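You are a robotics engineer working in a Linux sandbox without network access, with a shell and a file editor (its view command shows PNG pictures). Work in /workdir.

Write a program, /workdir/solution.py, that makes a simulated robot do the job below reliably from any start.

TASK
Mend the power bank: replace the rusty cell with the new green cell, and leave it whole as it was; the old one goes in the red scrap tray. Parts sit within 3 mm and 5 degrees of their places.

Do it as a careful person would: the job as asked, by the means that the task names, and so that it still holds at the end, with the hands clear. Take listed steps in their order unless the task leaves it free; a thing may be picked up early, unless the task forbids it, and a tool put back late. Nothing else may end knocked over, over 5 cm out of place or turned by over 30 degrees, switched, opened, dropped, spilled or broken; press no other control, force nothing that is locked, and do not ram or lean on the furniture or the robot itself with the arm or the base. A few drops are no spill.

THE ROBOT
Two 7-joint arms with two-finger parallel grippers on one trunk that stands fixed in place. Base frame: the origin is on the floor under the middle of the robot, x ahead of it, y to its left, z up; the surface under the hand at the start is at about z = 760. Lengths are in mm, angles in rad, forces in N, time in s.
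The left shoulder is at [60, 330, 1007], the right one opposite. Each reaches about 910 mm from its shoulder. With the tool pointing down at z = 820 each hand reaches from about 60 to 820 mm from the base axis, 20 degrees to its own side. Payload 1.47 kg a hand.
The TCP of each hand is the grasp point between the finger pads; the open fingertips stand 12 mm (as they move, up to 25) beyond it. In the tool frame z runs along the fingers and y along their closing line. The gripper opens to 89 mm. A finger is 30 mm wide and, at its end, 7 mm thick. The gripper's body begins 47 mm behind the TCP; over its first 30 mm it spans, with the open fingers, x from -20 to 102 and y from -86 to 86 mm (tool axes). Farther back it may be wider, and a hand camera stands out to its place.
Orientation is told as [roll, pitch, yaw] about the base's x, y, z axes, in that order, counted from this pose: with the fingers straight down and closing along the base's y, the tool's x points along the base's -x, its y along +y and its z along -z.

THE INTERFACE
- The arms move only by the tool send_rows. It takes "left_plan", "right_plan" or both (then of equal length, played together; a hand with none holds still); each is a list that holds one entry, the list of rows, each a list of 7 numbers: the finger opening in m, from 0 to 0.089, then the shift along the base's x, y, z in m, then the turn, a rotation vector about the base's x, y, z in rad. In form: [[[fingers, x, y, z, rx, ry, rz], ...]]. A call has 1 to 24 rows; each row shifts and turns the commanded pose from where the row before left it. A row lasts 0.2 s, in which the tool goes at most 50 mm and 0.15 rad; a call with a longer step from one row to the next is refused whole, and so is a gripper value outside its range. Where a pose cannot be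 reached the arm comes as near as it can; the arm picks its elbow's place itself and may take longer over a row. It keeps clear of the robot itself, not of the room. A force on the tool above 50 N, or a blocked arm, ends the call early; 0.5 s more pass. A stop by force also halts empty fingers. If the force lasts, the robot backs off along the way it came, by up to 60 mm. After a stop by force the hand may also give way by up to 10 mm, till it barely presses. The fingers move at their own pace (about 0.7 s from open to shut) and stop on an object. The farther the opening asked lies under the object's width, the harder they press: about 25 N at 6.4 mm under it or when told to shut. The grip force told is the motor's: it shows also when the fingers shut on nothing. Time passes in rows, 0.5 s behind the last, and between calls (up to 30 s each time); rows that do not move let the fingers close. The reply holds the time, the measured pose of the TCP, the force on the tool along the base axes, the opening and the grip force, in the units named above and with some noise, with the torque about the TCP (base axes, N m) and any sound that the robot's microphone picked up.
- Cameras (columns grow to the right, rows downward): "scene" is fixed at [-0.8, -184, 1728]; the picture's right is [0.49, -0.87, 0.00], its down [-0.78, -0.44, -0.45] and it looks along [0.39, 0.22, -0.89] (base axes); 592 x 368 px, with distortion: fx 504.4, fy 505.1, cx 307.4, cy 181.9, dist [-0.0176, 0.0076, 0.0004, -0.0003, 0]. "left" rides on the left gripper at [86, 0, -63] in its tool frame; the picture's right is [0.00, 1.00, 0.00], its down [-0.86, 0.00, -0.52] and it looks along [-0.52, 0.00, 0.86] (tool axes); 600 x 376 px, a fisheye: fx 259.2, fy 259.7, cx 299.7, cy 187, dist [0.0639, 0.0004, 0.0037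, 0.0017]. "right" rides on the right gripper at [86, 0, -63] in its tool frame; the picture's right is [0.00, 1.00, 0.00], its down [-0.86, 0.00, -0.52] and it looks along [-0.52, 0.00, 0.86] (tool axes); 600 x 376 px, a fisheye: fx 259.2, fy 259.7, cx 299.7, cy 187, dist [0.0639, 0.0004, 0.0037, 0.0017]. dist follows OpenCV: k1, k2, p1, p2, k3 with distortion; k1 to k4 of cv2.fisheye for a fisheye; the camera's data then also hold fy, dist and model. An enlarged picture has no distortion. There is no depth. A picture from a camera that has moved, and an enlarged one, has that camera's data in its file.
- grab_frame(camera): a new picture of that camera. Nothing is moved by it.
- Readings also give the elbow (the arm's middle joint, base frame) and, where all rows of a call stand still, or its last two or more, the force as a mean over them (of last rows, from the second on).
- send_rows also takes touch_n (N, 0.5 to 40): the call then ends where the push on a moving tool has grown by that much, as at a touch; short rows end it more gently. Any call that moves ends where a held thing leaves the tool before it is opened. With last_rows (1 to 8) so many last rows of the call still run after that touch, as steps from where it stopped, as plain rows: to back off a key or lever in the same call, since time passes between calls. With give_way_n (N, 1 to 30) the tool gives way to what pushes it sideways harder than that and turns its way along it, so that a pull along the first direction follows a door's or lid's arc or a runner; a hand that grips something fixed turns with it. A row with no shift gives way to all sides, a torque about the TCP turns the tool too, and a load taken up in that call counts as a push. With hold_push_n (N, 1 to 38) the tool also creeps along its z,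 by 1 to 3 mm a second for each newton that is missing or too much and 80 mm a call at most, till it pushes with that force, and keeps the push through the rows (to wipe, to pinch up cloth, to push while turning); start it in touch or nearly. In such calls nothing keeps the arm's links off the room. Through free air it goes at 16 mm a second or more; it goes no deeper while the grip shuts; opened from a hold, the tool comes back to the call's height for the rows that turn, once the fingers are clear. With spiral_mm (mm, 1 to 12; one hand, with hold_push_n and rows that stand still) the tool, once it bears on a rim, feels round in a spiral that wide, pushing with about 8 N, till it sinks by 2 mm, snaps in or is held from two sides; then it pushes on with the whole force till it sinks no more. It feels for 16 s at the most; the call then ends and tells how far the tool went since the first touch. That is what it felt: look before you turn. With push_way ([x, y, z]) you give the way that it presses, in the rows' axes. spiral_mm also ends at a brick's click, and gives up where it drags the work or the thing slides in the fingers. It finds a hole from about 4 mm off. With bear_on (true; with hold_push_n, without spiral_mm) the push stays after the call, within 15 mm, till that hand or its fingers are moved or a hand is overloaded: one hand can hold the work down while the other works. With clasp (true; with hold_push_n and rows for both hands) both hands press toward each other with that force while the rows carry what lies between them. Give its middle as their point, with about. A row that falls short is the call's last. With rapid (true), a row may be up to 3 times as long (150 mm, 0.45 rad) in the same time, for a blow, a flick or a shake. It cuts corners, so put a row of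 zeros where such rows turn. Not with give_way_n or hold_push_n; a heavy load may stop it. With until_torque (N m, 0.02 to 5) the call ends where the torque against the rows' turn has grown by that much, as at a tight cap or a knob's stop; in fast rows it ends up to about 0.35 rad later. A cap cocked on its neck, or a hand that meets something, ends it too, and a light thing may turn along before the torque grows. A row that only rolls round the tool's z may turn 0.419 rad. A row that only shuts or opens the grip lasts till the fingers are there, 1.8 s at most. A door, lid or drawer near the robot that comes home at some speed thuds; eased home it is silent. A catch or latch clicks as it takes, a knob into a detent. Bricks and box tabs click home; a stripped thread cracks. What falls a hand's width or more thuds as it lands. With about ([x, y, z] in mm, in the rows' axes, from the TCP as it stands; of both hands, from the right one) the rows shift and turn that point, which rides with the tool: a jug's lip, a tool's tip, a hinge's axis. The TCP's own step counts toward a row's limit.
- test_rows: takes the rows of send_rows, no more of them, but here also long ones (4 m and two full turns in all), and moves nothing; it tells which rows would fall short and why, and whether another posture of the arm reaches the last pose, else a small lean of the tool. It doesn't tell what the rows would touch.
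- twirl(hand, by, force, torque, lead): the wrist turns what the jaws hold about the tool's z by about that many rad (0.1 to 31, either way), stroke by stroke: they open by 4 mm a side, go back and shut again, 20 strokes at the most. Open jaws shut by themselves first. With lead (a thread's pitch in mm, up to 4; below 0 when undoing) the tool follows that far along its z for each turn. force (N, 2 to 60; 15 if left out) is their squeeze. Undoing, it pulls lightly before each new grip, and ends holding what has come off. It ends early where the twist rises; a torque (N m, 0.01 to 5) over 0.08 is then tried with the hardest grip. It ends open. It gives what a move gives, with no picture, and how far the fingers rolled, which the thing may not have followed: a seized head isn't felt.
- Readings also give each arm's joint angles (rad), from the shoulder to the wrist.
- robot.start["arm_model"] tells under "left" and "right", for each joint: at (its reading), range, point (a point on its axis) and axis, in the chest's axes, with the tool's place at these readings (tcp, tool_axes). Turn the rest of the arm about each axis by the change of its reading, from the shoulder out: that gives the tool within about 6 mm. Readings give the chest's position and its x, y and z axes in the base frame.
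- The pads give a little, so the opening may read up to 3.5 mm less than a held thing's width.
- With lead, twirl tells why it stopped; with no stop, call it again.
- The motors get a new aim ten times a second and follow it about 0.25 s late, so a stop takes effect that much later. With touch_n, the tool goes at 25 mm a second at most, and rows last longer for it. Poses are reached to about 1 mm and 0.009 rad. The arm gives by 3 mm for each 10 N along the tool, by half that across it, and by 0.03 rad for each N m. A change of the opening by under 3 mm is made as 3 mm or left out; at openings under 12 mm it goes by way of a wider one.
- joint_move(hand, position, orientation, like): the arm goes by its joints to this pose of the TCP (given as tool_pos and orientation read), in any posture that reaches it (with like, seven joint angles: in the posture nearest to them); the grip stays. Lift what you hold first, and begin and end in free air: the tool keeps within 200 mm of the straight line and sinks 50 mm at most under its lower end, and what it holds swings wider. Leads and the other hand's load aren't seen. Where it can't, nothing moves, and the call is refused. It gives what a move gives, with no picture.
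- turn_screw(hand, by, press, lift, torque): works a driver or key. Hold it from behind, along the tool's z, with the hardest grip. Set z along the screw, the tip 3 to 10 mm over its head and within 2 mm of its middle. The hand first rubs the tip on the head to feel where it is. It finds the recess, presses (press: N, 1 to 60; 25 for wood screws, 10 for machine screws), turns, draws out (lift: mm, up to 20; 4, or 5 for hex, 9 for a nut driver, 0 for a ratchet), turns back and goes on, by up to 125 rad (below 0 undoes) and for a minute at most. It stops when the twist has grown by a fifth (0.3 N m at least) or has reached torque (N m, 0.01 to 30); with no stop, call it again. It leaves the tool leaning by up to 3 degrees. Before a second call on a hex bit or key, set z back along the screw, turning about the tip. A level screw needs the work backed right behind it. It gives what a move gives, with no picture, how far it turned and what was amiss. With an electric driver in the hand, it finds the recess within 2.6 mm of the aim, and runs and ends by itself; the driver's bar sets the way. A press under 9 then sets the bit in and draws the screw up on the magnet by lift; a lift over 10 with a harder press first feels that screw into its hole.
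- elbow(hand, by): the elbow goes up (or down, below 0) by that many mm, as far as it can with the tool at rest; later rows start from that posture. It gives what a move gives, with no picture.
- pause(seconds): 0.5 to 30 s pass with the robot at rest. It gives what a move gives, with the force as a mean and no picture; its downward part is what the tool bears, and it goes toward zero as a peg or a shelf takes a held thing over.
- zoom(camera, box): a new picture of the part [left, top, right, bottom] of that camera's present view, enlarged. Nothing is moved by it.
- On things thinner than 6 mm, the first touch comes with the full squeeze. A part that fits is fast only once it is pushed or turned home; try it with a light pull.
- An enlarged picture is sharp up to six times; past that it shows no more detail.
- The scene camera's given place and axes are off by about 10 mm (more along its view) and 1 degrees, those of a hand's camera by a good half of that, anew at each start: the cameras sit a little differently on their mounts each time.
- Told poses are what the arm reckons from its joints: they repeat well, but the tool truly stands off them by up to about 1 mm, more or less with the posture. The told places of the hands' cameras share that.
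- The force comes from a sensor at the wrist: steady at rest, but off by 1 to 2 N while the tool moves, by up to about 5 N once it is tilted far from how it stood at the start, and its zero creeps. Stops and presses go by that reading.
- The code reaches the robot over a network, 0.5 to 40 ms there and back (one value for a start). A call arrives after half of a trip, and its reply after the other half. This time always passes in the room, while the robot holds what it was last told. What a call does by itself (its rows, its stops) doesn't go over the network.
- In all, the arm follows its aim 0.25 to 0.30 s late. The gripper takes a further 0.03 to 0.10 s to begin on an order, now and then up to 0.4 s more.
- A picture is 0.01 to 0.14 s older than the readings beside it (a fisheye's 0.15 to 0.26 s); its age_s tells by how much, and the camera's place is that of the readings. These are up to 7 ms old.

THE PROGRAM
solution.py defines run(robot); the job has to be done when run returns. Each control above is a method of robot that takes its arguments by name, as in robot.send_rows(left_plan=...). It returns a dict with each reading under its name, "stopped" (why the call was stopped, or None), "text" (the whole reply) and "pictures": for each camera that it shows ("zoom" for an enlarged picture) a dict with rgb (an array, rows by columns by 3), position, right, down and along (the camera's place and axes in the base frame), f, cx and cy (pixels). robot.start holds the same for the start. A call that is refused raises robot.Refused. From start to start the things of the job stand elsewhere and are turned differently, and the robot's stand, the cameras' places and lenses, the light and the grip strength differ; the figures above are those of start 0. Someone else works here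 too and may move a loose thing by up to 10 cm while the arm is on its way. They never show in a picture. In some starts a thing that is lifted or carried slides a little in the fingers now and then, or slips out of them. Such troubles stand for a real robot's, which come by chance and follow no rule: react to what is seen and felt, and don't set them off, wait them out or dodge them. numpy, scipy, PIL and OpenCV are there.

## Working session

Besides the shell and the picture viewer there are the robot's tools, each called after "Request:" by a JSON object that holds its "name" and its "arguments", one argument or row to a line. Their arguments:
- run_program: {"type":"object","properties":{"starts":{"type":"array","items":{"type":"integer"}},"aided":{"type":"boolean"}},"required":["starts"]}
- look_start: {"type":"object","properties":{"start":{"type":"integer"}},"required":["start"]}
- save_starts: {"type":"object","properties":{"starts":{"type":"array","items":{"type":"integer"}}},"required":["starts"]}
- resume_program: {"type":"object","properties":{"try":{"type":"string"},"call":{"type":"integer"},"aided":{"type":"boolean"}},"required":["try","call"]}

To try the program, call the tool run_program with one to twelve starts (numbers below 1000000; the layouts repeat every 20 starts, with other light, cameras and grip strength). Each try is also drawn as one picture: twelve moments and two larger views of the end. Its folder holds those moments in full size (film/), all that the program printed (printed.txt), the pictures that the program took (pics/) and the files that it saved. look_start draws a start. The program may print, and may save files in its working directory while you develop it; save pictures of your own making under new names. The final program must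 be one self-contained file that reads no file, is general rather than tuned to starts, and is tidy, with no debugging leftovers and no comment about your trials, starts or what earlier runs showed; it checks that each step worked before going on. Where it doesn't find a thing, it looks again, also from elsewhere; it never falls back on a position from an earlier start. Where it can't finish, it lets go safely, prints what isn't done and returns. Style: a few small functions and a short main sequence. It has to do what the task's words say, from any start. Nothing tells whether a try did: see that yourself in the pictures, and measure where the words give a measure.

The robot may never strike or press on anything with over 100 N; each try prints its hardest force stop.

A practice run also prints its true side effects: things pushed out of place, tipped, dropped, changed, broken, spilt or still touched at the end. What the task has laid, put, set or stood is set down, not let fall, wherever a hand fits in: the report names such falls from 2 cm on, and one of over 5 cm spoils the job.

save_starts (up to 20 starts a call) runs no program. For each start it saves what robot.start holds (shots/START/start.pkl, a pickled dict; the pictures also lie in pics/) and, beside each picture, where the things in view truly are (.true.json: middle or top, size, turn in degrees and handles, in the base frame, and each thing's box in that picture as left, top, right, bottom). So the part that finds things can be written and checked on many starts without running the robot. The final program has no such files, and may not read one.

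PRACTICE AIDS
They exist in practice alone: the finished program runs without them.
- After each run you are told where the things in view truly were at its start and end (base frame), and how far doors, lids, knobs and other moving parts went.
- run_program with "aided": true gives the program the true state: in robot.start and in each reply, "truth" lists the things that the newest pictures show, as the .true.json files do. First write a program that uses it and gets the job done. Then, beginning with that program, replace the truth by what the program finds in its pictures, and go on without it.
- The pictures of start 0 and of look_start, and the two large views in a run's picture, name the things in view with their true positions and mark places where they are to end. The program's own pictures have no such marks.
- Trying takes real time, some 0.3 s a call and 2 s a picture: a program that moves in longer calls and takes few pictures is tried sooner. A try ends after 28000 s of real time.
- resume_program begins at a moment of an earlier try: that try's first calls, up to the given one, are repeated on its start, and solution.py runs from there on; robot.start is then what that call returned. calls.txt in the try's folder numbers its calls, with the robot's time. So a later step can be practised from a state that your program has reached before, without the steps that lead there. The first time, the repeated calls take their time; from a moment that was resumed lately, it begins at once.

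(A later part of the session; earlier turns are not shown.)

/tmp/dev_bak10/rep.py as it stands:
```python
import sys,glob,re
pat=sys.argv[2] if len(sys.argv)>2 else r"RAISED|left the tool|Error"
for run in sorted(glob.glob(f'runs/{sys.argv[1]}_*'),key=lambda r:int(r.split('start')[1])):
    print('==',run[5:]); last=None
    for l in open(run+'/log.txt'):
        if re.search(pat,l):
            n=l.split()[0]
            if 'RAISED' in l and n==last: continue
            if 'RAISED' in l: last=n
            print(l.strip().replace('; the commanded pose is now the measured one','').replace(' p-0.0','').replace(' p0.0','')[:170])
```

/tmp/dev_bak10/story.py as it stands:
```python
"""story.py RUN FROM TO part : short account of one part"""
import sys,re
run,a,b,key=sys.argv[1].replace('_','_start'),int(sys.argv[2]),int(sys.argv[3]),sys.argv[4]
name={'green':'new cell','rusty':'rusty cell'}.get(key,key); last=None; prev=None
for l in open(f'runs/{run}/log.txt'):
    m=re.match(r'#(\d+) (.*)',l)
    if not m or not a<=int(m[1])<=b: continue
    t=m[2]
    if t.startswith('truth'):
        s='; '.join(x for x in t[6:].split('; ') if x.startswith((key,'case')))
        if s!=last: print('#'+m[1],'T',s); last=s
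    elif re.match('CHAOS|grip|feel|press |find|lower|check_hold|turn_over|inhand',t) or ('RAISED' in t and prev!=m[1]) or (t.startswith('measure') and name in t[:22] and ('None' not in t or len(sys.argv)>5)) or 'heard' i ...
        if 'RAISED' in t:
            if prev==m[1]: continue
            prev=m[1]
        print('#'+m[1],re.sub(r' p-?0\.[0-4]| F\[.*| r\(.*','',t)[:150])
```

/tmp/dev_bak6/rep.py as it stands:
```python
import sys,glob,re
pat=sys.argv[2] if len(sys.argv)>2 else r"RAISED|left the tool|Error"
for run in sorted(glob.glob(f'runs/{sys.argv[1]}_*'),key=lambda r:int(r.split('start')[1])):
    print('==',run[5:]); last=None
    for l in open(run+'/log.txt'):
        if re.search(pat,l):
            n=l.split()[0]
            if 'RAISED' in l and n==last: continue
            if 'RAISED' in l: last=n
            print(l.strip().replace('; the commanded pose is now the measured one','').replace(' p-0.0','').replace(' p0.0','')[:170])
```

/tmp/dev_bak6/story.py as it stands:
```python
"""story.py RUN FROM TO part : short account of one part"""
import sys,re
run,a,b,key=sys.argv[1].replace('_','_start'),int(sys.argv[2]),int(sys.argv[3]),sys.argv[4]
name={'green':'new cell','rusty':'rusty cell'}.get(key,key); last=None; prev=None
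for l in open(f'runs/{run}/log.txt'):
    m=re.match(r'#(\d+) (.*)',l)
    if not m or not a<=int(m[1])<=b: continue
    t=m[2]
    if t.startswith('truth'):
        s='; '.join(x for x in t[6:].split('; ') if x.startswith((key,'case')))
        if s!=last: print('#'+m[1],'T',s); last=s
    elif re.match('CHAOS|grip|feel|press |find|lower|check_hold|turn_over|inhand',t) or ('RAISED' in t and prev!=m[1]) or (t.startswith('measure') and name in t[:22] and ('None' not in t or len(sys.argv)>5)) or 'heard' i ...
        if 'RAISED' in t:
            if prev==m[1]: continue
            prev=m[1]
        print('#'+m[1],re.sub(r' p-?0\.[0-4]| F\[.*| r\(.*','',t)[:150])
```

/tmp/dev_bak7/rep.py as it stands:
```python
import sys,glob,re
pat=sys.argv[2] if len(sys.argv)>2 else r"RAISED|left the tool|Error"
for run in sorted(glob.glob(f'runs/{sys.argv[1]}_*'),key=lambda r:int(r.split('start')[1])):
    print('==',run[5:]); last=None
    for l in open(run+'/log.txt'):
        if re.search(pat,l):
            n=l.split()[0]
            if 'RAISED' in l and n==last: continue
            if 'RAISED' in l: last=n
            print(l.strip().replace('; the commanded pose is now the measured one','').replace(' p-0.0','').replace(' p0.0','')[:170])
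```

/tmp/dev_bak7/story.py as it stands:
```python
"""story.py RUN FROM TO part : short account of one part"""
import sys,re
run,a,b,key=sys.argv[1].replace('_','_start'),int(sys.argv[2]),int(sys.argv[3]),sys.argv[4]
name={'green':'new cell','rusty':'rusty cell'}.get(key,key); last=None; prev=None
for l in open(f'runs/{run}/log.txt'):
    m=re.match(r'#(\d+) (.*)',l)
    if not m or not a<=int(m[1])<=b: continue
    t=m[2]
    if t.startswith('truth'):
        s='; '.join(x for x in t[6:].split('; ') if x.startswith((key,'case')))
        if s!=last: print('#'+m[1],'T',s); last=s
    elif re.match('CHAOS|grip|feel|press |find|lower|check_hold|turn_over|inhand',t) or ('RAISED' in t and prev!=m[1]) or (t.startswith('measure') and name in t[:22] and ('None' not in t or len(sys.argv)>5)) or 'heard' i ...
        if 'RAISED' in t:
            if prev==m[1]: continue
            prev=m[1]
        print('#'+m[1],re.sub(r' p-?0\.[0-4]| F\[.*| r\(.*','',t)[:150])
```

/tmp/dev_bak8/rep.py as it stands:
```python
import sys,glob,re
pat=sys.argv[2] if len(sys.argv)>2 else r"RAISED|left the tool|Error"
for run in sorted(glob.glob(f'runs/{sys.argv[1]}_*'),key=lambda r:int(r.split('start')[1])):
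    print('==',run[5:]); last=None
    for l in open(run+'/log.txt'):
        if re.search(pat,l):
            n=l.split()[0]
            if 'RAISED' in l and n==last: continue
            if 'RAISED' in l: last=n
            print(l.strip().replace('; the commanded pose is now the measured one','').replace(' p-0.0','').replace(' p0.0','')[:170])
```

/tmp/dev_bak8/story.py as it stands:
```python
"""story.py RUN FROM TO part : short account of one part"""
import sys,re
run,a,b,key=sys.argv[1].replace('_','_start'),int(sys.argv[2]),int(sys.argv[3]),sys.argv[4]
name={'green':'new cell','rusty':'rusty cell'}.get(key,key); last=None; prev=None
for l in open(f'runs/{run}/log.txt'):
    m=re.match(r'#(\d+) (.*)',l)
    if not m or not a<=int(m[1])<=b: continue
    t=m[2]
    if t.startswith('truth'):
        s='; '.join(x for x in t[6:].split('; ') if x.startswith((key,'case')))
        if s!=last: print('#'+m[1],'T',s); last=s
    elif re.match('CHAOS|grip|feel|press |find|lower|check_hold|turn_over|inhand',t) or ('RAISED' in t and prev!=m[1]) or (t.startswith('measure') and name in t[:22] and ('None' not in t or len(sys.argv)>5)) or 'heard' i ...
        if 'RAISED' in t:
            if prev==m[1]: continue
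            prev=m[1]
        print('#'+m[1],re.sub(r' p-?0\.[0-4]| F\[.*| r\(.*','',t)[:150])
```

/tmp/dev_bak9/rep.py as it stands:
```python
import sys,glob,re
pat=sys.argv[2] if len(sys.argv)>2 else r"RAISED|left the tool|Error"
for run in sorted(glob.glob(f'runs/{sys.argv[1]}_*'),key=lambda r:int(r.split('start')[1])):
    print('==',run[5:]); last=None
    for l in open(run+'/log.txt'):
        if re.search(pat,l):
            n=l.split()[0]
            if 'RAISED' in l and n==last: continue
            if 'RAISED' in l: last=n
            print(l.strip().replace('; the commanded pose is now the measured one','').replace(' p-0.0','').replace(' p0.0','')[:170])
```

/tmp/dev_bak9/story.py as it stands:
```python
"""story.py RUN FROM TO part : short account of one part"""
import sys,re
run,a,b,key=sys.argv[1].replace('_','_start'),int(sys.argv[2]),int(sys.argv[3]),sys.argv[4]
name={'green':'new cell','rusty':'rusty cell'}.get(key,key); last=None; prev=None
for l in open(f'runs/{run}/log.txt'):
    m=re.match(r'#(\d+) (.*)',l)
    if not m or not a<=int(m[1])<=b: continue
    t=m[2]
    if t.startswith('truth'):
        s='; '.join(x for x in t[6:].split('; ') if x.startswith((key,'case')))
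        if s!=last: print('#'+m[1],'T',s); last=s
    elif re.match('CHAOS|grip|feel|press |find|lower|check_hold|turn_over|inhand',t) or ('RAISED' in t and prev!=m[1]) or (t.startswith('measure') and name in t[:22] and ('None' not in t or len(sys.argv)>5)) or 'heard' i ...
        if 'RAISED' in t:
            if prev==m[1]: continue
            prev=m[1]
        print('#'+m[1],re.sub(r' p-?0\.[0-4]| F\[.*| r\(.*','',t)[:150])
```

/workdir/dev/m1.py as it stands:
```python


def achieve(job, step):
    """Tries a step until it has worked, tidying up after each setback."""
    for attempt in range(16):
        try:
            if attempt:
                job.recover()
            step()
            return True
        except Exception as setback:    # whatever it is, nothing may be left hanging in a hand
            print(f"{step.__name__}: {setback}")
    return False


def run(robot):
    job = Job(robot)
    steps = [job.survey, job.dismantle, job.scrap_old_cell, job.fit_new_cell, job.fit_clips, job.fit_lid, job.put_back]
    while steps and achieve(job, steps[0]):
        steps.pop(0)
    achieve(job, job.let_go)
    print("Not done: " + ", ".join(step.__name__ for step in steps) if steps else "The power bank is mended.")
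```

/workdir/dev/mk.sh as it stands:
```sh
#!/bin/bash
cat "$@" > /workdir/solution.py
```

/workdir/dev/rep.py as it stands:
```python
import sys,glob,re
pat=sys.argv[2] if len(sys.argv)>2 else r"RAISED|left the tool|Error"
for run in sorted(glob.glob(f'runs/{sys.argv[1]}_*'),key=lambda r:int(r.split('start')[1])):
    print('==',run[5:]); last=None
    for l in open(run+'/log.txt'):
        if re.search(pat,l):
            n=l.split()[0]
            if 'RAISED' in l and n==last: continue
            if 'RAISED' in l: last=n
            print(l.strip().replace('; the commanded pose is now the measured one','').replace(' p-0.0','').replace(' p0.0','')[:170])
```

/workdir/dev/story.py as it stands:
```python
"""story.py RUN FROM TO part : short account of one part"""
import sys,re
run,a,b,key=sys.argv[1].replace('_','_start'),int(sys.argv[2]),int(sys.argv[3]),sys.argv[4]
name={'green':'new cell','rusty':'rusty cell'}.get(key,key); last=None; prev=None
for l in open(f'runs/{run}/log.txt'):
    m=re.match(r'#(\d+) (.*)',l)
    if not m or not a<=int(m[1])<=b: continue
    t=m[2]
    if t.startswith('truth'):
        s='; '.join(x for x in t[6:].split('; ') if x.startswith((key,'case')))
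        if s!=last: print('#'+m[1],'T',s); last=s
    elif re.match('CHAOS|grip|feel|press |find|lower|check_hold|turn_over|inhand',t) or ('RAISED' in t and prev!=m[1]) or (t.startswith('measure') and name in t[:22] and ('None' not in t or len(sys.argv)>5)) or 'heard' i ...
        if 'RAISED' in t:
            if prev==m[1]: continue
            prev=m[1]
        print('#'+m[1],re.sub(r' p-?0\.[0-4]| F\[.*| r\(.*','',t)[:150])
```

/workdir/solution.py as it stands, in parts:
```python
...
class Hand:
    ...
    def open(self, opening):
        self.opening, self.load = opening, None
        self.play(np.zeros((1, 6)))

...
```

```bash
cd /workdir; python dev/rep.py 067; for r in runs/067_*; do echo -n "${r:5} "; grep " truth " $r/log.txt | grep "lid \[[-0-9 ]* 780\]" | tail -1 | cut -c1-250; grep " truth " $r/log.txt | grep -o "rusty [^;]*" | tail -1; done
```

```text
== 067_start220
== 067_start221
== 067_start222
#262 travel [(533.4 -311.5 818.9 y89.4)] RAISED the end clip slipped out of the fingers
#263 reply 350.0 ['stopped in row 1 (right hand): the held thing left the tool'] [533.0, -311.4, 819.6]
== 067_start223
#92 reply 148.8 ['stopped in row 2 (right hand): the held thing left the tool'] [320.0, -519.8, 861.0]
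#92 travel [(320.0 -519.8 793.6 y90.0)] RAISED the end clip slipped out of the fingers
#208 reply 307.5 ['stopped in row 12 (right hand): the held thing left the tool'] [315.0, -128.8, 824.7]
#208 travel [(324.6 63.5 824.2 y-91.2)] RAISED the rusty cell slipped out of the fingers
== 067_start224
#215 grip [middle clip (575.9 -422.3 760.0 y90.2)] RAISED the middle clip is not between the fingers
== 067_start225
== 067_start226
#225 grip [middle clip (472.2 -476.0 760.0 y-90.2)] RAISED the middle clip is not between the fingers
== 067_start227
== 067_start228
#146 reply 230.7 ['stopped in row 4 (right hand): the held thing left the tool'] [470.2, -329.1, 820.8]
#146 fetch_old_cell [] RAISED the rusty cell slipped out of the fingers
#160 reply 253.3 ['stopped in row 5 (right hand): the held thing left the tool'] [469.5, -330.9, 819.9]
#160 fetch_old_cell [] RAISED the rusty cell slipped out of the fingers
== 067_start229
067_start220 #357 truth case [395 -224 773] -19/0; green [377 -233 772] -19/9; lid [395 -224 780] -19/0
rusty [310 117 773] -94/9
067_start221 #364 truth case [448 -148 773] -114/0; green [442 -127 772] -114/9; lid [448 -148 780] -114/0
rusty [367 229 773] -96/0
067_start222 #364 truth case [462 -157 773] -93/0; green [448 -142 772] -94/27; lid [462 -157 780] -93/0
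rusty [417 159 773] -77/9
067_start223 #438 truth case [376 -284 773] -42/0; green [355 -284 772] -41/9; lid [376 -284 780] -42/0; rusty [325 68 773] 89/36
rusty [325 68 773] 89/36
067_start224 #368 truth case [514 -92 773] -108/0; green [505 -74 772] -108/9; green [533 -84 772] -108/9; clip [525 -58 785] -109/0; clip [512 -98 785] -108/0; lid [514 -92 780] -108/0
rusty [477 252 773] -94/5
067_start225 #346 truth case [554 -262 773] -43/0; green [533 -262 772] -42/9; lid [554 -262 780] -42/0
rusty [357 125 773] -87/9
067_start226 #377 truth case [493 -203 773] -68/0; green [474 -196 772] -67/9; green [500 -183 772] -68/9; clip [479 -170 785] -68/0; clip [495 -209 785] -68/0; lid [493 -203 780] -68/0
rusty [366 242 773] -83/20
067_start227 #388 truth case [423 -142 773] -143/0; green [426 -121 772] -143/9; lid [423 -142 780] -143/0
rusty [410 154 773] -103/9
067_start228 #370 truth case [533 -226 773] -81/0; green [516 -213 772] -81/9; lid [533 -226 780] -81/0; rusty [454 118 773] -90/27
rusty [454 118 773] -90/27
067_start229 #340 truth case [327 -242 773] -89/0; green [312 -227 772] -89/9; lid [327 -242 780] -89/0
rusty [325 76 773] -86/9
```

```bash
cd /workdir; for s in 224 226; do echo == $s; n=$(grep -m1 "not between" runs/067_start$s/log.txt | cut -d' ' -f1 | tr -d '#'); python dev/story.py 067_$s $((n-14)) $((n+16)) clip | cut -c1-170; done
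```

```text
== 224
#205 T case [485 -218 773] -89/0
#209 T case [485 -218 773] -89/0; clip [575 -341 763] -90/0; clip [576 -421 763] -89/0
#209 measure [middle clip (576.0 -421.8 760.0 y90.0)] 3 -> (575.9 -422.3 760.0 y90.2) 1.00 1.00 0.54 1.00 1.00 0.26
#213 feel [(575.9 -422.3 783.5 y90.2) 3] -> -0.3
#215 grip [middle clip (575.9 -422.3 760.0 y90.2)] RAISED the middle clip is not between the fingers
#220 T case [485 -218 773] -89/0
#224 T case [485 -218 773] -89/0; clip [575 -341 763] -90/0; clip [583 -472 763] -92/0
#226 measure [middle clip (575.2 -343.0 760.0 y90.0)] 3 -> (575.8 -342.9 760.0 y90.0) 1.00 0.56 0.58 1.00 0.56 0.62
#226 measure [middle clip (582.8 -472.8 760.0 y90.0)] 3 -> (582.8 -472.9 760.0 y89.3) 1.00 0.78 0.32 1.00 0.78 0.28
#228 measure [middle clip (582.8 -472.9 760.0 y89.3)] 3 -> (582.6 -472.6 760.0 y89.0) 1.00 0.61 0.19 1.00 0.61 0.15
#228 find [middle clip] -> (582.8 -472.9 760.0 y89.3) 
== 226
#212 T case [380 -274 773] -90/0
#216 T case [380 -274 773] -90/0; clip [472 -396 763] -91/0; clip [473 -476 763] -90/0
#216 measure [middle clip (472.5 -476.0 760.0 y-90.1)] 3 -> (472.2 -476.0 760.0 y-90.2) 1.00 0.99 0.54 1.00 0.99 0.32
#223 feel [(472.2 -476.0 783.5 y89.8) 3] -> -0.6
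#225 grip [middle clip (472.2 -476.0 760.0 y-90.2)] RAISED the middle clip is not between the fingers
#230 T case [380 -274 773] -90/0
#234 T case [380 -274 773] -90/0; clip [472 -396 763] -91/0; clip [412 -516 763] -85/0
#236 measure [middle clip (472.5 -396.2 760.0 y90.0)] 3 -> (472.5 -396.7 760.0 y90.0) 1.00 0.56 0.64 1.00 0.56 0.72
#236 measure [middle clip (413.1 -516.3 760.0 y95.7)] 3 -> (412.6 -516.1 760.0 y95.7) 1.00 0.64 0.53 1.00 0.60 0.49
#238 measure [middle clip (412.6 -516.1 760.0 y95.7)] 3 -> (412.1 -515.9 760.0 y95.6) 1.00 0.99 0.47 1.00 0.49 0.24
#238 find [middle clip] -> (412.6 -516.1 760.0 y-84.3) 
```

```bash
cd /workdir; dev/mk.sh dev/base.py dev/vis.py dev/job.py dev/m1.py; python -c "import solution"; rm -f log.txt; diff /tmp/solution_candidate1.py solution.py; cp solution.py /tmp/solution_candidate2.py; awk 'length>120' solution.py | wc -l; grep -n -i -E "truth|open\(\"|pickle|json|chaos|trial|start [0-9]|run [0-9]|TODO|debug" solution.py; grep -n "print(" solution.py; python -m pyflakes solution.py 2>&1 | head; wc -l solution.py
```

```text
1123c1123
<     for attempt in range(8):
---
>     for attempt in range(16):
0
1130:            print(f"{step.__name__}: {setback}")
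1140:    print("Not done: " + ", ".join(step.__name__ for step in steps) if steps else "The power bank is mended.")
python3.13: No module named pyflakes
1140 solution.py
```

Request:
{"name": "run_program", "arguments": {
  "starts": [110,111,112,113,114,115,116,117,118,119]
}}

```text
start 110: the program ran to its end; ended at 575 s after 423 calls; force stops 0; side effects: none; picture: runs/068_start110/film.png
truly, at the start (base frame, mm): power bank case middle [557.0, -206.0, 773.0], turned -77.0 degrees; green cell middle [496.0, -37.0, 769.0], turned -85.0 degrees; power bank lid middle [557.0, -206.0, 780.0], turned -77.0 degrees; red scrap tray top [411.0, 262.0, 764.0], turned -99.0 degrees; cell rest middle [406.0, 85.0, 766.0], turned -91.0 degrees; leaflet middle [594.0, 251.0, 893.0], turned -88.0 degrees; red scrap tray middle [411.0, 262.0, 772.0], turned -99.0 degrees; suction cup middle [750.0, -110.0, 781.0], turned 90.0 degrees; warming plate middle [785.0, 150.0, 794.0], turned 90.0 degrees
truly, at the end (base frame, mm): power bank case middle [558.0, -206.0, 773.0], turned -77.0 degrees; green cell middle [540.0, -196.0, 772.0], turned -77.0 degrees; power bank lid middle [558.0, -206.0, 780.0], turned -77.0 degrees; rusty cell middle [414.0, 247.0, 773.0], turned 81.0 degrees; red scrap tray top [411.0, 263.0, 764.0], turned -99.0 degrees; suction cup middle [750.0, -110.0, 781.0], turned 90.0 degrees; cell rest middle [406.0, 85.0, 766.0], turned -91.0 degrees; red scrap tray middle [411.0, 263.0, 772.0], turned -99.0 degrees; warming plate middle [785.0, 150.0, 794.0], turned 90.0 degrees
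truly, parts that move: screwdriver swivel cap turns from 0 (shut) to 360 (open) degrees: -0 at the start, -0 to -0 on the way, -0 at the end
scrap_old_cell: the rusty cell slipped out of the fingers
scrap_old_cell: the rusty cell slipped out of the fingers
scrap_old_cell: the rusty cell slipped out of the fingers
The power bank is mended.

start 111: the program ran to its end; ended at 682 s after 520 calls; force stops 0; side effects: none; picture: runs/068_start111/film.png
truly, at the start (base frame, mm): power bank case middle [561.0, -136.0, 773.0], turned -135.0 degrees; green cell middle [336.0, -68.0, 769.0], turned -6.0 degrees; power bank lid middle [561.0, -136.0, 780.0], turned -135.0 degrees; red scrap tray top [370.0, 181.0, 764.0], turned -92.0 degrees; leaflet middle [554.0, 190.0, 893.0], turned -90.0 degrees; cell rest middle [392.0, 17.0, 766.0], turned -105.0 degrees; red scrap tray middle [370.0, 181.0, 772.0], turned -92.0 degrees
truly, at the end (base frame, mm): power bank case middle [562.0, -137.0, 773.0], turned -135.0 degrees; green cell middle [563.0, -116.0, 772.0], turned -135.0 degrees; power bank lid middle [562.0, -137.0, 780.0], turned -135.0 degrees; rusty cell middle [374.0, 171.0, 773.0], turned -92.0 degrees; red scrap tray top [370.0, 182.0, 764.0], turned -92.0 degrees; suction cup middle [700.0, -160.0, 781.0], turned 90.0 degrees; cell rest middle [392.0, 17.0, 766.0], turned -105.0 degrees; warming plate middle [735.0, 100.0, 794.0], turned 90.0 degrees; leaflet middle [554.0, 190.0, 893.0], turned -90.0 degrees; magnifying glass middle [895.0, 10.0, 769.0], turned 98.0 degrees; red scrap tray middle [370.0, 182.0, 772.0], turned -92.0 degrees
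truly, parts that move: screwdriver swivel cap turns from 0 (shut) to 360 (open) degrees: -0 at the start, -0 to -0 on the way, -0 at the end
fit_clips: the middle clip does not find its seat
fit_lid: the lid slipped out of the fingers
The power bank is mended.

start 112: the program ran to its end; ended at 450 s after 348 calls; force stops 0; side effects: none; picture: runs/068_start112/film.png
truly, at the start (base frame, mm): power bank case middle [506.0, -262.0, 773.0], turned -1.0 degrees; green cell middle [502.0, -164.0, 769.0], turned -61.0 degrees; power bank lid middle [506.0, -262.0, 780.0], turned -1.0 degrees; red scrap tray top [414.0, 139.0, 764.0], turned -99.0 degrees; cell rest middle [436.0, -56.0, 766.0], turned -112.0 degrees; red scrap tray middle [414.0, 139.0, 772.0], turned -99.0 degrees; leaflet middle [591.0, 144.0, 893.0], turned -92.0 degrees
truly, at the end (base frame, mm): power bank case middle [506.0, -262.0, 773.0], turned 0.0 degrees; green cell middle [492.0, -277.0, 772.0], turned 0.0 degrees; power bank lid middle [506.0, -262.0, 780.0], turned 0.0 degrees; rusty cell middle [414.0, 128.0, 773.0], turned -99.0 degrees; red scrap tray top [414.0, 139.0, 764.0], turned -99.0 degrees; cell rest middle [436.0, -56.0, 766.0], turned -112.0 degrees; suction cup middle [750.0, -210.0, 781.0], turned 90.0 degrees; leaflet middle [591.0, 144.0, 893.0], turned -92.0 degrees; warming plate middle [785.0, 50.0, 794.0], turned 90.0 degrees; red scrap tray middle [414.0, 139.0, 772.0], turned -99.0 degrees
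truly, parts that move: screwdriver swivel cap turns from 0 (shut) to 360 (open) degrees: -0 at the start, -0 to -0 on the way, -0 at the end
The power bank is mended.

start 113: the program ran to its end; ended at 573 s after 425 calls; force stops 0; side effects: none; picture: runs/068_start113/film.png
truly, at the start (base frame, mm): power bank case middle [470.0, -209.0, 773.0], turned -170.0 degrees; green cell middle [384.0, -55.0, 769.0], turned -167.0 degrees; power bank lid middle [470.0, -209.0, 780.0], turned -170.0 degrees; red scrap tray top [372.0, 217.0, 764.0], turned -83.0 degrees; leaflet middle [543.0, 197.0, 893.0], turned -88.0 degrees; cell rest middle [387.0, 58.0, 766.0], turned -112.0 degrees; red scrap tray middle [372.0, 217.0, 772.0], turned -83.0 degrees; warming plate middle [735.0, 100.0, 794.0], turned 90.0 degrees; suction cup middle [700.0, -160.0, 781.0], turned 90.0 degrees; warming plate cord middle [722.0, 305.0, 767.0]
truly, at the end (base frame, mm): power bank case middle [470.0, -209.0, 773.0], turned -170.0 degrees; green cell middle [482.0, -192.0, 772.0], turned -170.0 degrees; power bank lid middle [470.0, -209.0, 780.0], turned -170.0 degrees; rusty cell middle [374.0, 205.0, 773.0], turned -84.0 degrees; red scrap tray top [373.0, 218.0, 764.0], turned -83.0 degrees; suction cup middle [700.0, -160.0, 781.0], turned 90.0 degrees; cell rest middle [387.0, 58.0, 766.0], turned -112.0 degrees; leaflet middle [543.0, 197.0, 893.0], turned -88.0 degrees; warming plate middle [735.0, 100.0, 794.0], turned 90.0 degrees; red scrap tray middle [373.0, 218.0, 772.0], turned -83.0 degrees
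truly, parts that move: screwdriver swivel cap turns from 0 (shut) to 360 (open) degrees: -0 at the start, -0 to -0 on the way, -0 at the end
put_back: the power bank slipped out of the fingers
The power bank is mended.

start 114: the program ran to its end; ended at 443 s after 350 calls; force stops 0; side effects: none; picture: runs/068_start114/film.png
truly, at the start (base frame, mm): power bank case middle [423.0, -14.0, 773.0], turned -33.0 degrees; green cell middle [323.0, 194.0, 769.0], turned -42.0 degrees; power bank lid middle [423.0, -14.0, 780.0], turned -33.0 degrees; red scrap tray top [375.0, 313.0, 764.0], turned -100.0 degrees; leaflet middle [554.0, 290.0, 893.0], turned -90.0 degrees; cell rest middle [414.0, 112.0, 766.0], turned -87.0 degrees; red scrap tray middle [375.0, 313.0, 772.0], turned -100.0 degrees; warming plate middle [735.0, 200.0, 794.0], turned 90.0 degrees; suction cup middle [700.0, -60.0, 781.0], turned 90.0 degrees
truly, at the end (base frame, mm): power bank case middle [424.0, -14.0, 773.0], turned -32.0 degrees; green cell middle [403.0, -19.0, 772.0], turned -32.0 degrees; power bank lid middle [424.0, -14.0, 780.0], turned -32.0 degrees; rusty cell middle [374.0, 301.0, 773.0], turned -101.0 degrees; red scrap tray top [376.0, 314.0, 764.0], turned -100.0 degrees; cell rest middle [414.0, 112.0, 766.0], turned -87.0 degrees; suction cup middle [700.0, -60.0, 781.0], turned 90.0 degrees; leaflet middle [554.0, 290.0, 893.0], turned -90.0 degrees; red scrap tray middle [376.0, 314.0, 772.0], turned -100.0 degrees; warming plate middle [735.0, 200.0, 794.0], turned 90.0 degrees
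truly, parts that move: screwdriver swivel cap turns from 0 (shut) to 360 (open) degrees: -0 at the start, -0 to -0 on the way, -0 at the end
The power bank is mended.

start 115: the program ran to its end; ended at 533 s after 407 calls; force stops 0; side effects: none; picture: runs/068_start115/film.png
truly, at the start (base frame, mm): power bank case middle [346.0, -157.0, 773.0], turned -65.0 degrees; green cell middle [499.0, -138.0, 769.0], turned 25.0 degrees; power bank lid middle [346.0, -157.0, 780.0], turned -65.0 degrees; red scrap tray top [326.0, 145.0, 764.0], turned -83.0 degrees; leaflet middle [504.0, 140.0, 893.0], turned -90.0 degrees; red scrap tray middle [326.0, 145.0, 772.0], turned -83.0 degrees; cell rest middle [361.0, -6.0, 766.0], turned -103.0 degrees; warming plate middle [685.0, 50.0, 794.0], turned 90.0 degrees; suction cup middle [650.0, -210.0, 781.0], turned 90.0 degrees
truly, at the end (base frame, mm): power bank case middle [347.0, -158.0, 773.0], turned -65.0 degrees; green cell middle [327.0, -150.0, 772.0], turned -65.0 degrees; power bank lid middle [347.0, -158.0, 780.0], turned -65.0 degrees; rusty cell middle [327.0, 132.0, 773.0], turned -82.0 degrees; red scrap tray top [326.0, 146.0, 764.0], turned -83.0 degrees; cell rest middle [361.0, -6.0, 766.0], turned -103.0 degrees; leaflet middle [504.0, 140.0, 893.0], turned -90.0 degrees; red scrap tray middle [326.0, 146.0, 772.0], turned -83.0 degrees; suction cup middle [650.0, -210.0, 781.0], turned 90.0 degrees; warming plate middle [685.0, 50.0, 794.0], turned 90.0 degrees
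truly, parts that move: screwdriver swivel cap turns from 0 (shut) to 360 (open) degrees: -0 at the start, -0 to -0 on the way, -0 at the end
fit_new_cell: the new cell slipped out of the fingers
fit_new_cell: the new cell was hemmed in
fit_new_cell: the new cell slipped out of the fingers
The power bank is mended.

start 116: the program ran to its end; ended at 465 s after 362 calls; force stops 0; side effects: none; picture: runs/068_start116/film.png
truly, at the start (base frame, mm): power bank case middle [531.0, -208.0, 773.0], turned -78.0 degrees; green cell middle [378.0, -166.0, 769.0], turned 98.0 degrees; power bank lid middle [531.0, -208.0, 780.0], turned -78.0 degrees; red scrap tray top [371.0, 86.0, 764.0], turned -109.0 degrees; leaflet middle [552.0, 103.0, 893.0], turned -90.0 degrees; red scrap tray middle [371.0, 86.0, 772.0], turned -109.0 degrees; cell rest middle [409.0, -53.0, 766.0], turned -93.0 degrees; warming plate middle [735.0, 0.0, 794.0], turned 90.0 degrees; warming plate cord middle [722.0, 205.0, 767.0]; suction cup middle [700.0, -260.0, 781.0], turned 90.0 degrees; warming plate plug middle [730.0, 293.0, 818.0], turned 0.0 degrees
truly, at the end (base frame, mm): power bank case middle [532.0, -208.0, 773.0], turned -78.0 degrees; green cell middle [514.0, -197.0, 772.0], turned -78.0 degrees; power bank lid middle [532.0, -208.0, 780.0], turned -77.0 degrees; rusty cell middle [366.0, 74.0, 773.0], turned -110.0 degrees; red scrap tray top [371.0, 86.0, 764.0], turned -109.0 degrees; suction cup middle [700.0, -260.0, 781.0], turned 90.0 degrees; cell rest middle [409.0, -53.0, 766.0], turned -93.0 degrees; warming plate middle [735.0, 0.0, 794.0], turned 90.0 degrees; leaflet middle [552.0, 103.0, 893.0], turned -90.0 degrees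; red scrap tray middle [371.0, 86.0, 772.0], turned -109.0 degrees; magnifying glass middle [895.0, -90.0, 769.0], turned 98.0 degrees
truly, parts that move: screwdriver swivel cap turns from 0 (shut) to 360 (open) degrees: -0 at the start, -0 to -0 on the way, -0 at the end
The power bank is mended.

start 117: the program ran to its end; ended at 530 s after 399 calls; force stops 0; side effects: none; picture: runs/068_start117/film.png
truly, at the start (base frame, mm): power bank case middle [546.0, -312.0, 773.0], turned -150.0 degrees; green cell middle [372.0, -242.0, 769.0], turned -15.0 degrees; power bank lid middle [546.0, -312.0, 780.0], turned -150.0 degrees; red scrap tray top [325.0, 79.0, 764.0], turned -77.0 degrees; leaflet middle [504.0, 90.0, 893.0], turned -90.0 degrees; cell rest middle [343.0, -63.0, 766.0], turned -106.0 degrees; red scrap tray middle [325.0, 79.0, 772.0], turned -77.0 degrees; warming plate middle [685.0, 0.0, 794.0], turned 90.0 degrees; suction cup middle [650.0, -260.0, 781.0], turned 90.0 degrees; warming plate power key middle [755.0, -80.0, 793.0], slid to -0.0 (shut 0.0, open 2.0); warming plate heat dial middle [764.0, 77.0, 788.0], turned to 0.0 degrees (shut 0.0, open 240.0); warming plate cord middle [672.0, 205.0, 767.0]
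truly, at the end (base frame, mm): power bank case middle [546.0, -313.0, 773.0], turned -151.0 degrees; green cell middle [552.0, -293.0, 772.0], turned -151.0 degrees; power bank lid middle [546.0, -313.0, 780.0], turned -151.0 degrees; rusty cell middle [327.0, 66.0, 773.0], turned -77.0 degrees; red scrap tray top [325.0, 79.0, 764.0], turned -77.0 degrees; suction cup middle [650.0, -260.0, 781.0], turned 90.0 degrees; warming plate power key middle [755.0, -80.0, 793.0], slid to -0.0 (shut 0.0, open 2.0); cell rest middle [343.0, -63.0, 766.0], turned -106.0 degrees; warming plate middle [685.0, 0.0, 794.0], turned 90.0 degrees; leaflet middle [504.0, 90.0, 893.0], turned -90.0 degrees; magnifying glass middle [845.0, -90.0, 769.0], turned 98.0 degrees
truly, parts that move: warming plate power key slides from 0 (shut) to 2 (open) mm: -0 at the start, -0 to -0 on the way, -0 at the end; warming plate heat dial turns from 0 (shut) to 240 (open) degrees: 0 at the start, 0 to 0 on the way, 0 at the end; screwdriver swivel cap turns from 0 (shut) to 360 (open) degrees: -0 at the start, -0 to -0 on the way, -0 at the end
fit_new_cell: the new cell slipped out of the fingers
The power bank is mended.

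start 118: the program ran to its end; ended at 521 s after 404 calls; force stops 0; side effects: none; picture: runs/068_start118/film.png
truly, at the start (base frame, mm): power bank case middle [599.0, -92.0, 773.0], turned -89.0 degrees; green cell middle [497.0, 122.0, 769.0], turned 143.0 degrees; power bank lid middle [599.0, -92.0, 780.0], turned -89.0 degrees; red scrap tray top [487.0, 275.0, 764.0], turned -101.0 degrees; leaflet middle [654.0, 240.0, 893.0], turned -90.0 degrees; red scrap tray middle [487.0, 275.0, 772.0], turned -101.0 degrees; cell rest middle [481.0, 40.0, 766.0], turned -112.0 degrees
truly, at the end (base frame, mm): power bank case middle [598.0, -93.0, 773.0], turned -89.0 degrees; green cell middle [583.0, -77.0, 772.0], turned -89.0 degrees; power bank lid middle [598.0, -93.0, 780.0], turned -89.0 degrees; rusty cell middle [489.0, 257.0, 773.0], turned -101.0 degrees; red scrap tray top [487.0, 275.0, 764.0], turned -101.0 degrees; cell rest middle [481.0, 40.0, 766.0], turned -112.0 degrees; suction cup middle [800.0, -110.0, 781.0], turned 90.0 degrees; leaflet middle [654.0, 240.0, 893.0], turned -90.0 degrees; warming plate middle [835.0, 150.0, 794.0], turned 90.0 degrees; red scrap tray middle [487.0, 275.0, 772.0], turned -101.0 degrees
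truly, parts that move: screwdriver swivel cap turns from 0 (shut) to 360 (open) degrees: -0 at the start, -0 to -0 on the way, -0 at the end
fit_new_cell: the new cell slipped out of the fingers
fit_new_cell: the new cell slipped out of the fingers
The power bank is mended.

start 119: the program ran to its end; ended at 504 s after 400 calls; force stops 0; side effects: none; picture: runs/068_start119/film.png
truly, at the start (base frame, mm): power bank case middle [581.0, -99.0, 773.0], turned -75.0 degrees; green cell middle [452.0, 140.0, 769.0], turned -14.0 degrees; power bank lid middle [581.0, -99.0, 780.0], turned -75.0 degrees; red scrap tray top [463.0, 226.0, 764.0], turned -82.0 degrees; cell rest middle [465.0, 48.0, 766.0], turned -106.0 degrees; red scrap tray middle [463.0, 226.0, 772.0], turned -82.0 degrees; leaflet middle [638.0, 290.0, 893.0], turned -91.0 degrees
truly, at the end (base frame, mm): power bank case middle [581.0, -99.0, 773.0], turned -74.0 degrees; green cell middle [563.0, -88.0, 772.0], turned -74.0 degrees; power bank lid middle [581.0, -99.0, 780.0], turned -74.0 degrees; rusty cell middle [467.0, 212.0, 773.0], turned -82.0 degrees; red scrap tray top [463.0, 226.0, 764.0], turned -82.0 degrees; cell rest middle [465.0, 48.0, 766.0], turned -106.0 degrees; suction cup middle [800.0, -60.0, 781.0], turned 90.0 degrees; red scrap tray middle [463.0, 226.0, 772.0], turned -82.0 degrees; leaflet middle [638.0, 290.0, 893.0], turned -91.0 degrees; warming plate middle [835.0, 200.0, 794.0], turned 90.0 degrees
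truly, parts that move: screwdriver swivel cap turns from 0 (shut) to 360 (open) degrees: -0 at the start, -0 to -0 on the way, -0 at the end
dismantle: the middle clip slipped out of the fingers
fit_new_cell: the new cell was hemmed in
The power bank is mended.
```

```bash
cd /workdir; ls runs/068_start110/pics | tail -4; python - <<'E'
import glob,numpy as np
from PIL import Image,ImageDraw
tiles=[]
for r in sorted(glob.glob('runs/068_*')):
    fs=sorted(glob.glob(r+'/pics/*zoom*.png'),key=lambda f:int(f.split('/')[-1].split('_')[0]))
    good=[]
    for f in fs:
        a=np.asarray(Image.open(f).convert('RGB')).astype(float)
        g=((a[...,1]-a[...,::2].max(-1))>20).mean(); b=((a[...,2]-a[...,:2].max(-1))>15).mean()
        if g>0.06 and b>0.04: good.append(f)
    f=good[-1]
    im=Image.open(f).convert('RGB'); im.thumbnail((320,320)); t=Image.new('RGB',(320,330)); t.paste(im,(0,12))
    ImageDraw.Draw(t).text((2,0),r[5:]+' '+f.split('/')[-1]+' of '+fs[-1].split('/')[-1][:3]); tiles.append(t)
m=Image.new('RGB',(1600,660))
for i,t in enumerate(tiles): m.paste(t,(i%5*320,i//5*330))
m.save('pics/final_inside.png')
E
cmp solution.py runs/068_start119/solution.py && echo same
```

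```text
445_zoom.json
445_zoom.png
464_zoom.json
464_zoom.png
same
```

View /workdir/pics/final_inside.png

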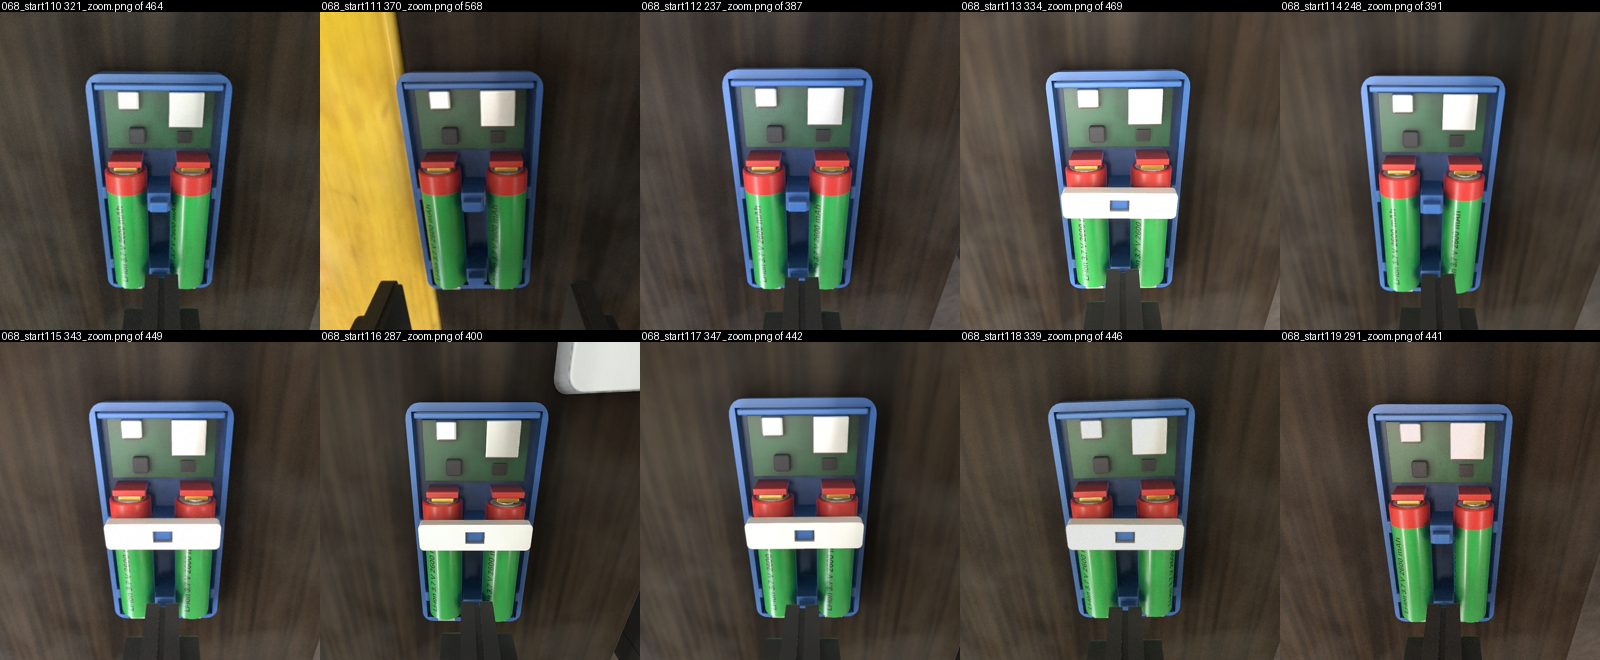

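View /workdir/runs/068_start111/film.png

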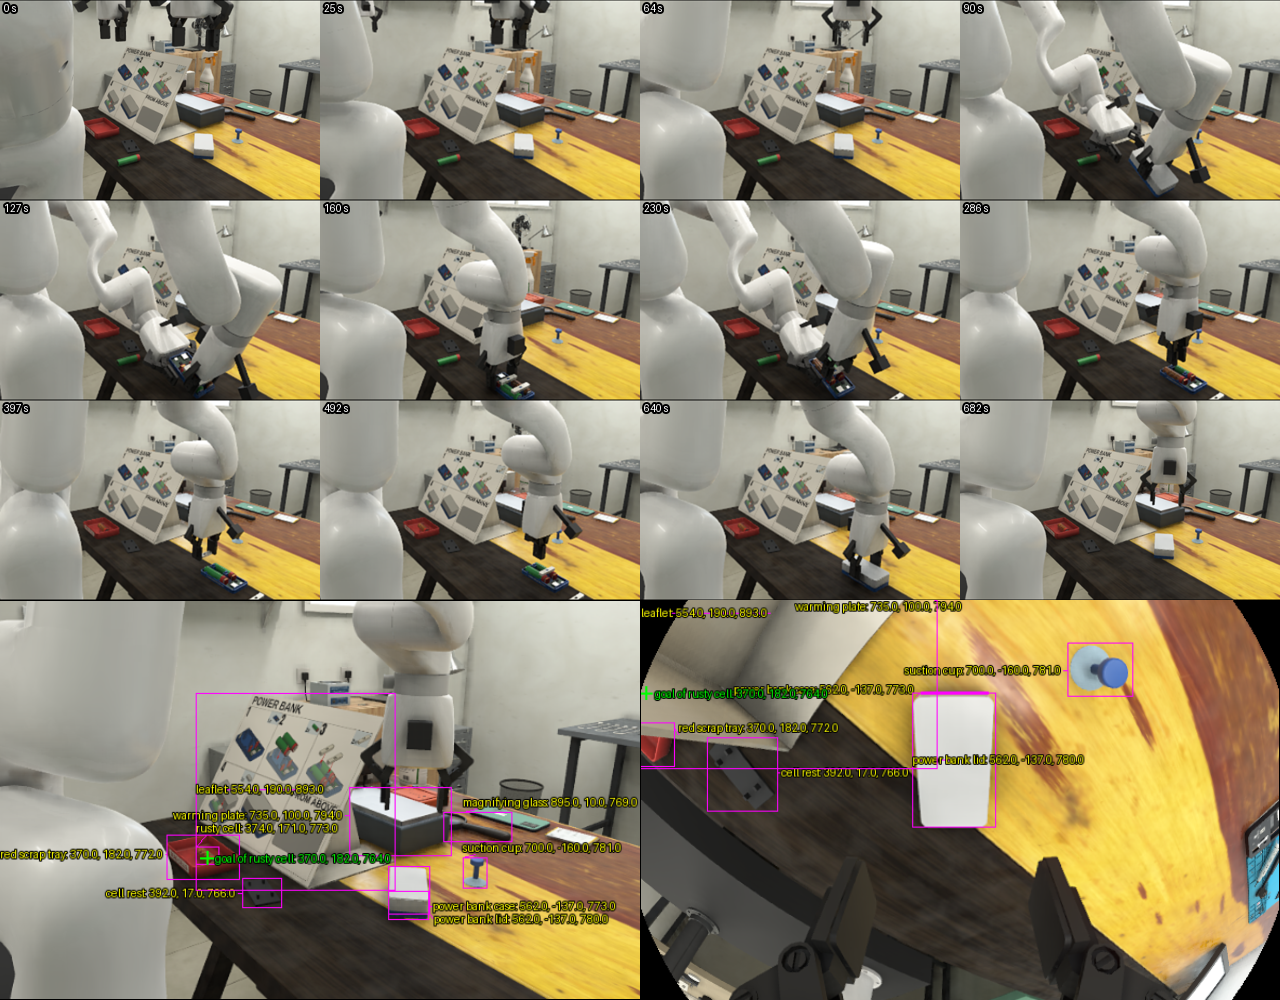

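```bash
cd /workdir; python - <<'E'
import glob,numpy as np
from PIL import Image,ImageDraw
tiles=[]
for r in sorted(glob.glob('runs/068_*')):
    fs=sorted(glob.glob(r+'/pics/*zoom*.png'),key=lambda f:int(f.split('/')[-1].split('_')[0]))
    good=[]
    for f in fs:
        a=np.asarray(Image.open(f).convert('RGB')).astype(float)
        g=((a[...,1]-a[...,::2].max(-1))>20).mean(); b=((a[...,2]-a[...,:2].max(-1))>15).mean()
        if g>0.025 and b>0.03: good.append(f)
    f=good[-1]
    im=Image.open(f).convert('RGB'); im.thumbnail((320,320)); t=Image.new('RGB',(320,330)); t.paste(im,(0,12))
    ImageDraw.Draw(t).text((2,0),r[5:]+' '+f.split('/')[-1]); tiles.append(t)
m=Image.new('RGB',(1600,660))
for i,t in enumerate(tiles): m.paste(t,(i%5*320,i//5*330))
m.save('pics/final_clips.png')
E
cat runs/068_*/printed.txt | grep -c slipped; grep -l slipped runs/068_*/printed.txt | wc -l; cmp solution.py /tmp/solution_candidate2.py && echo final in place
```

```text
11
7
final in place
```

View /workdir/pics/final_clips.png

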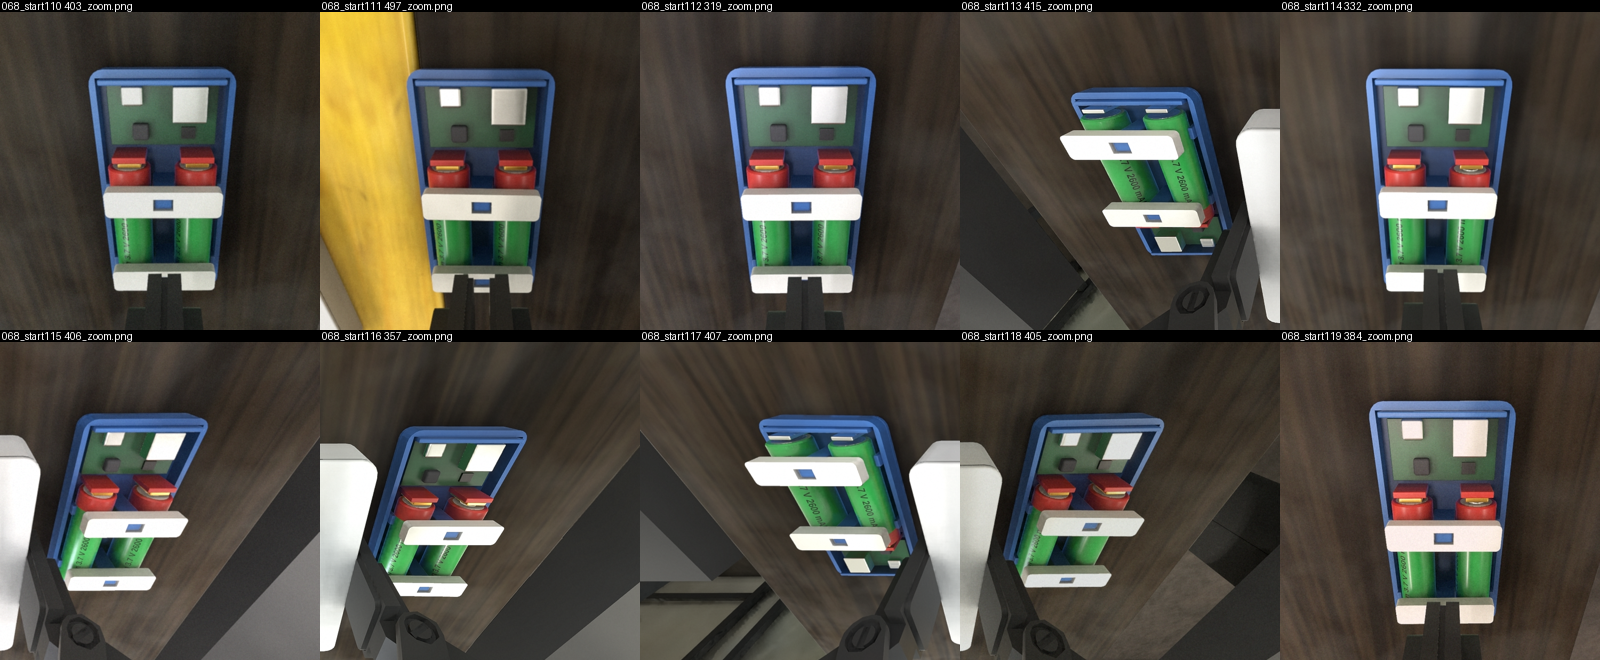

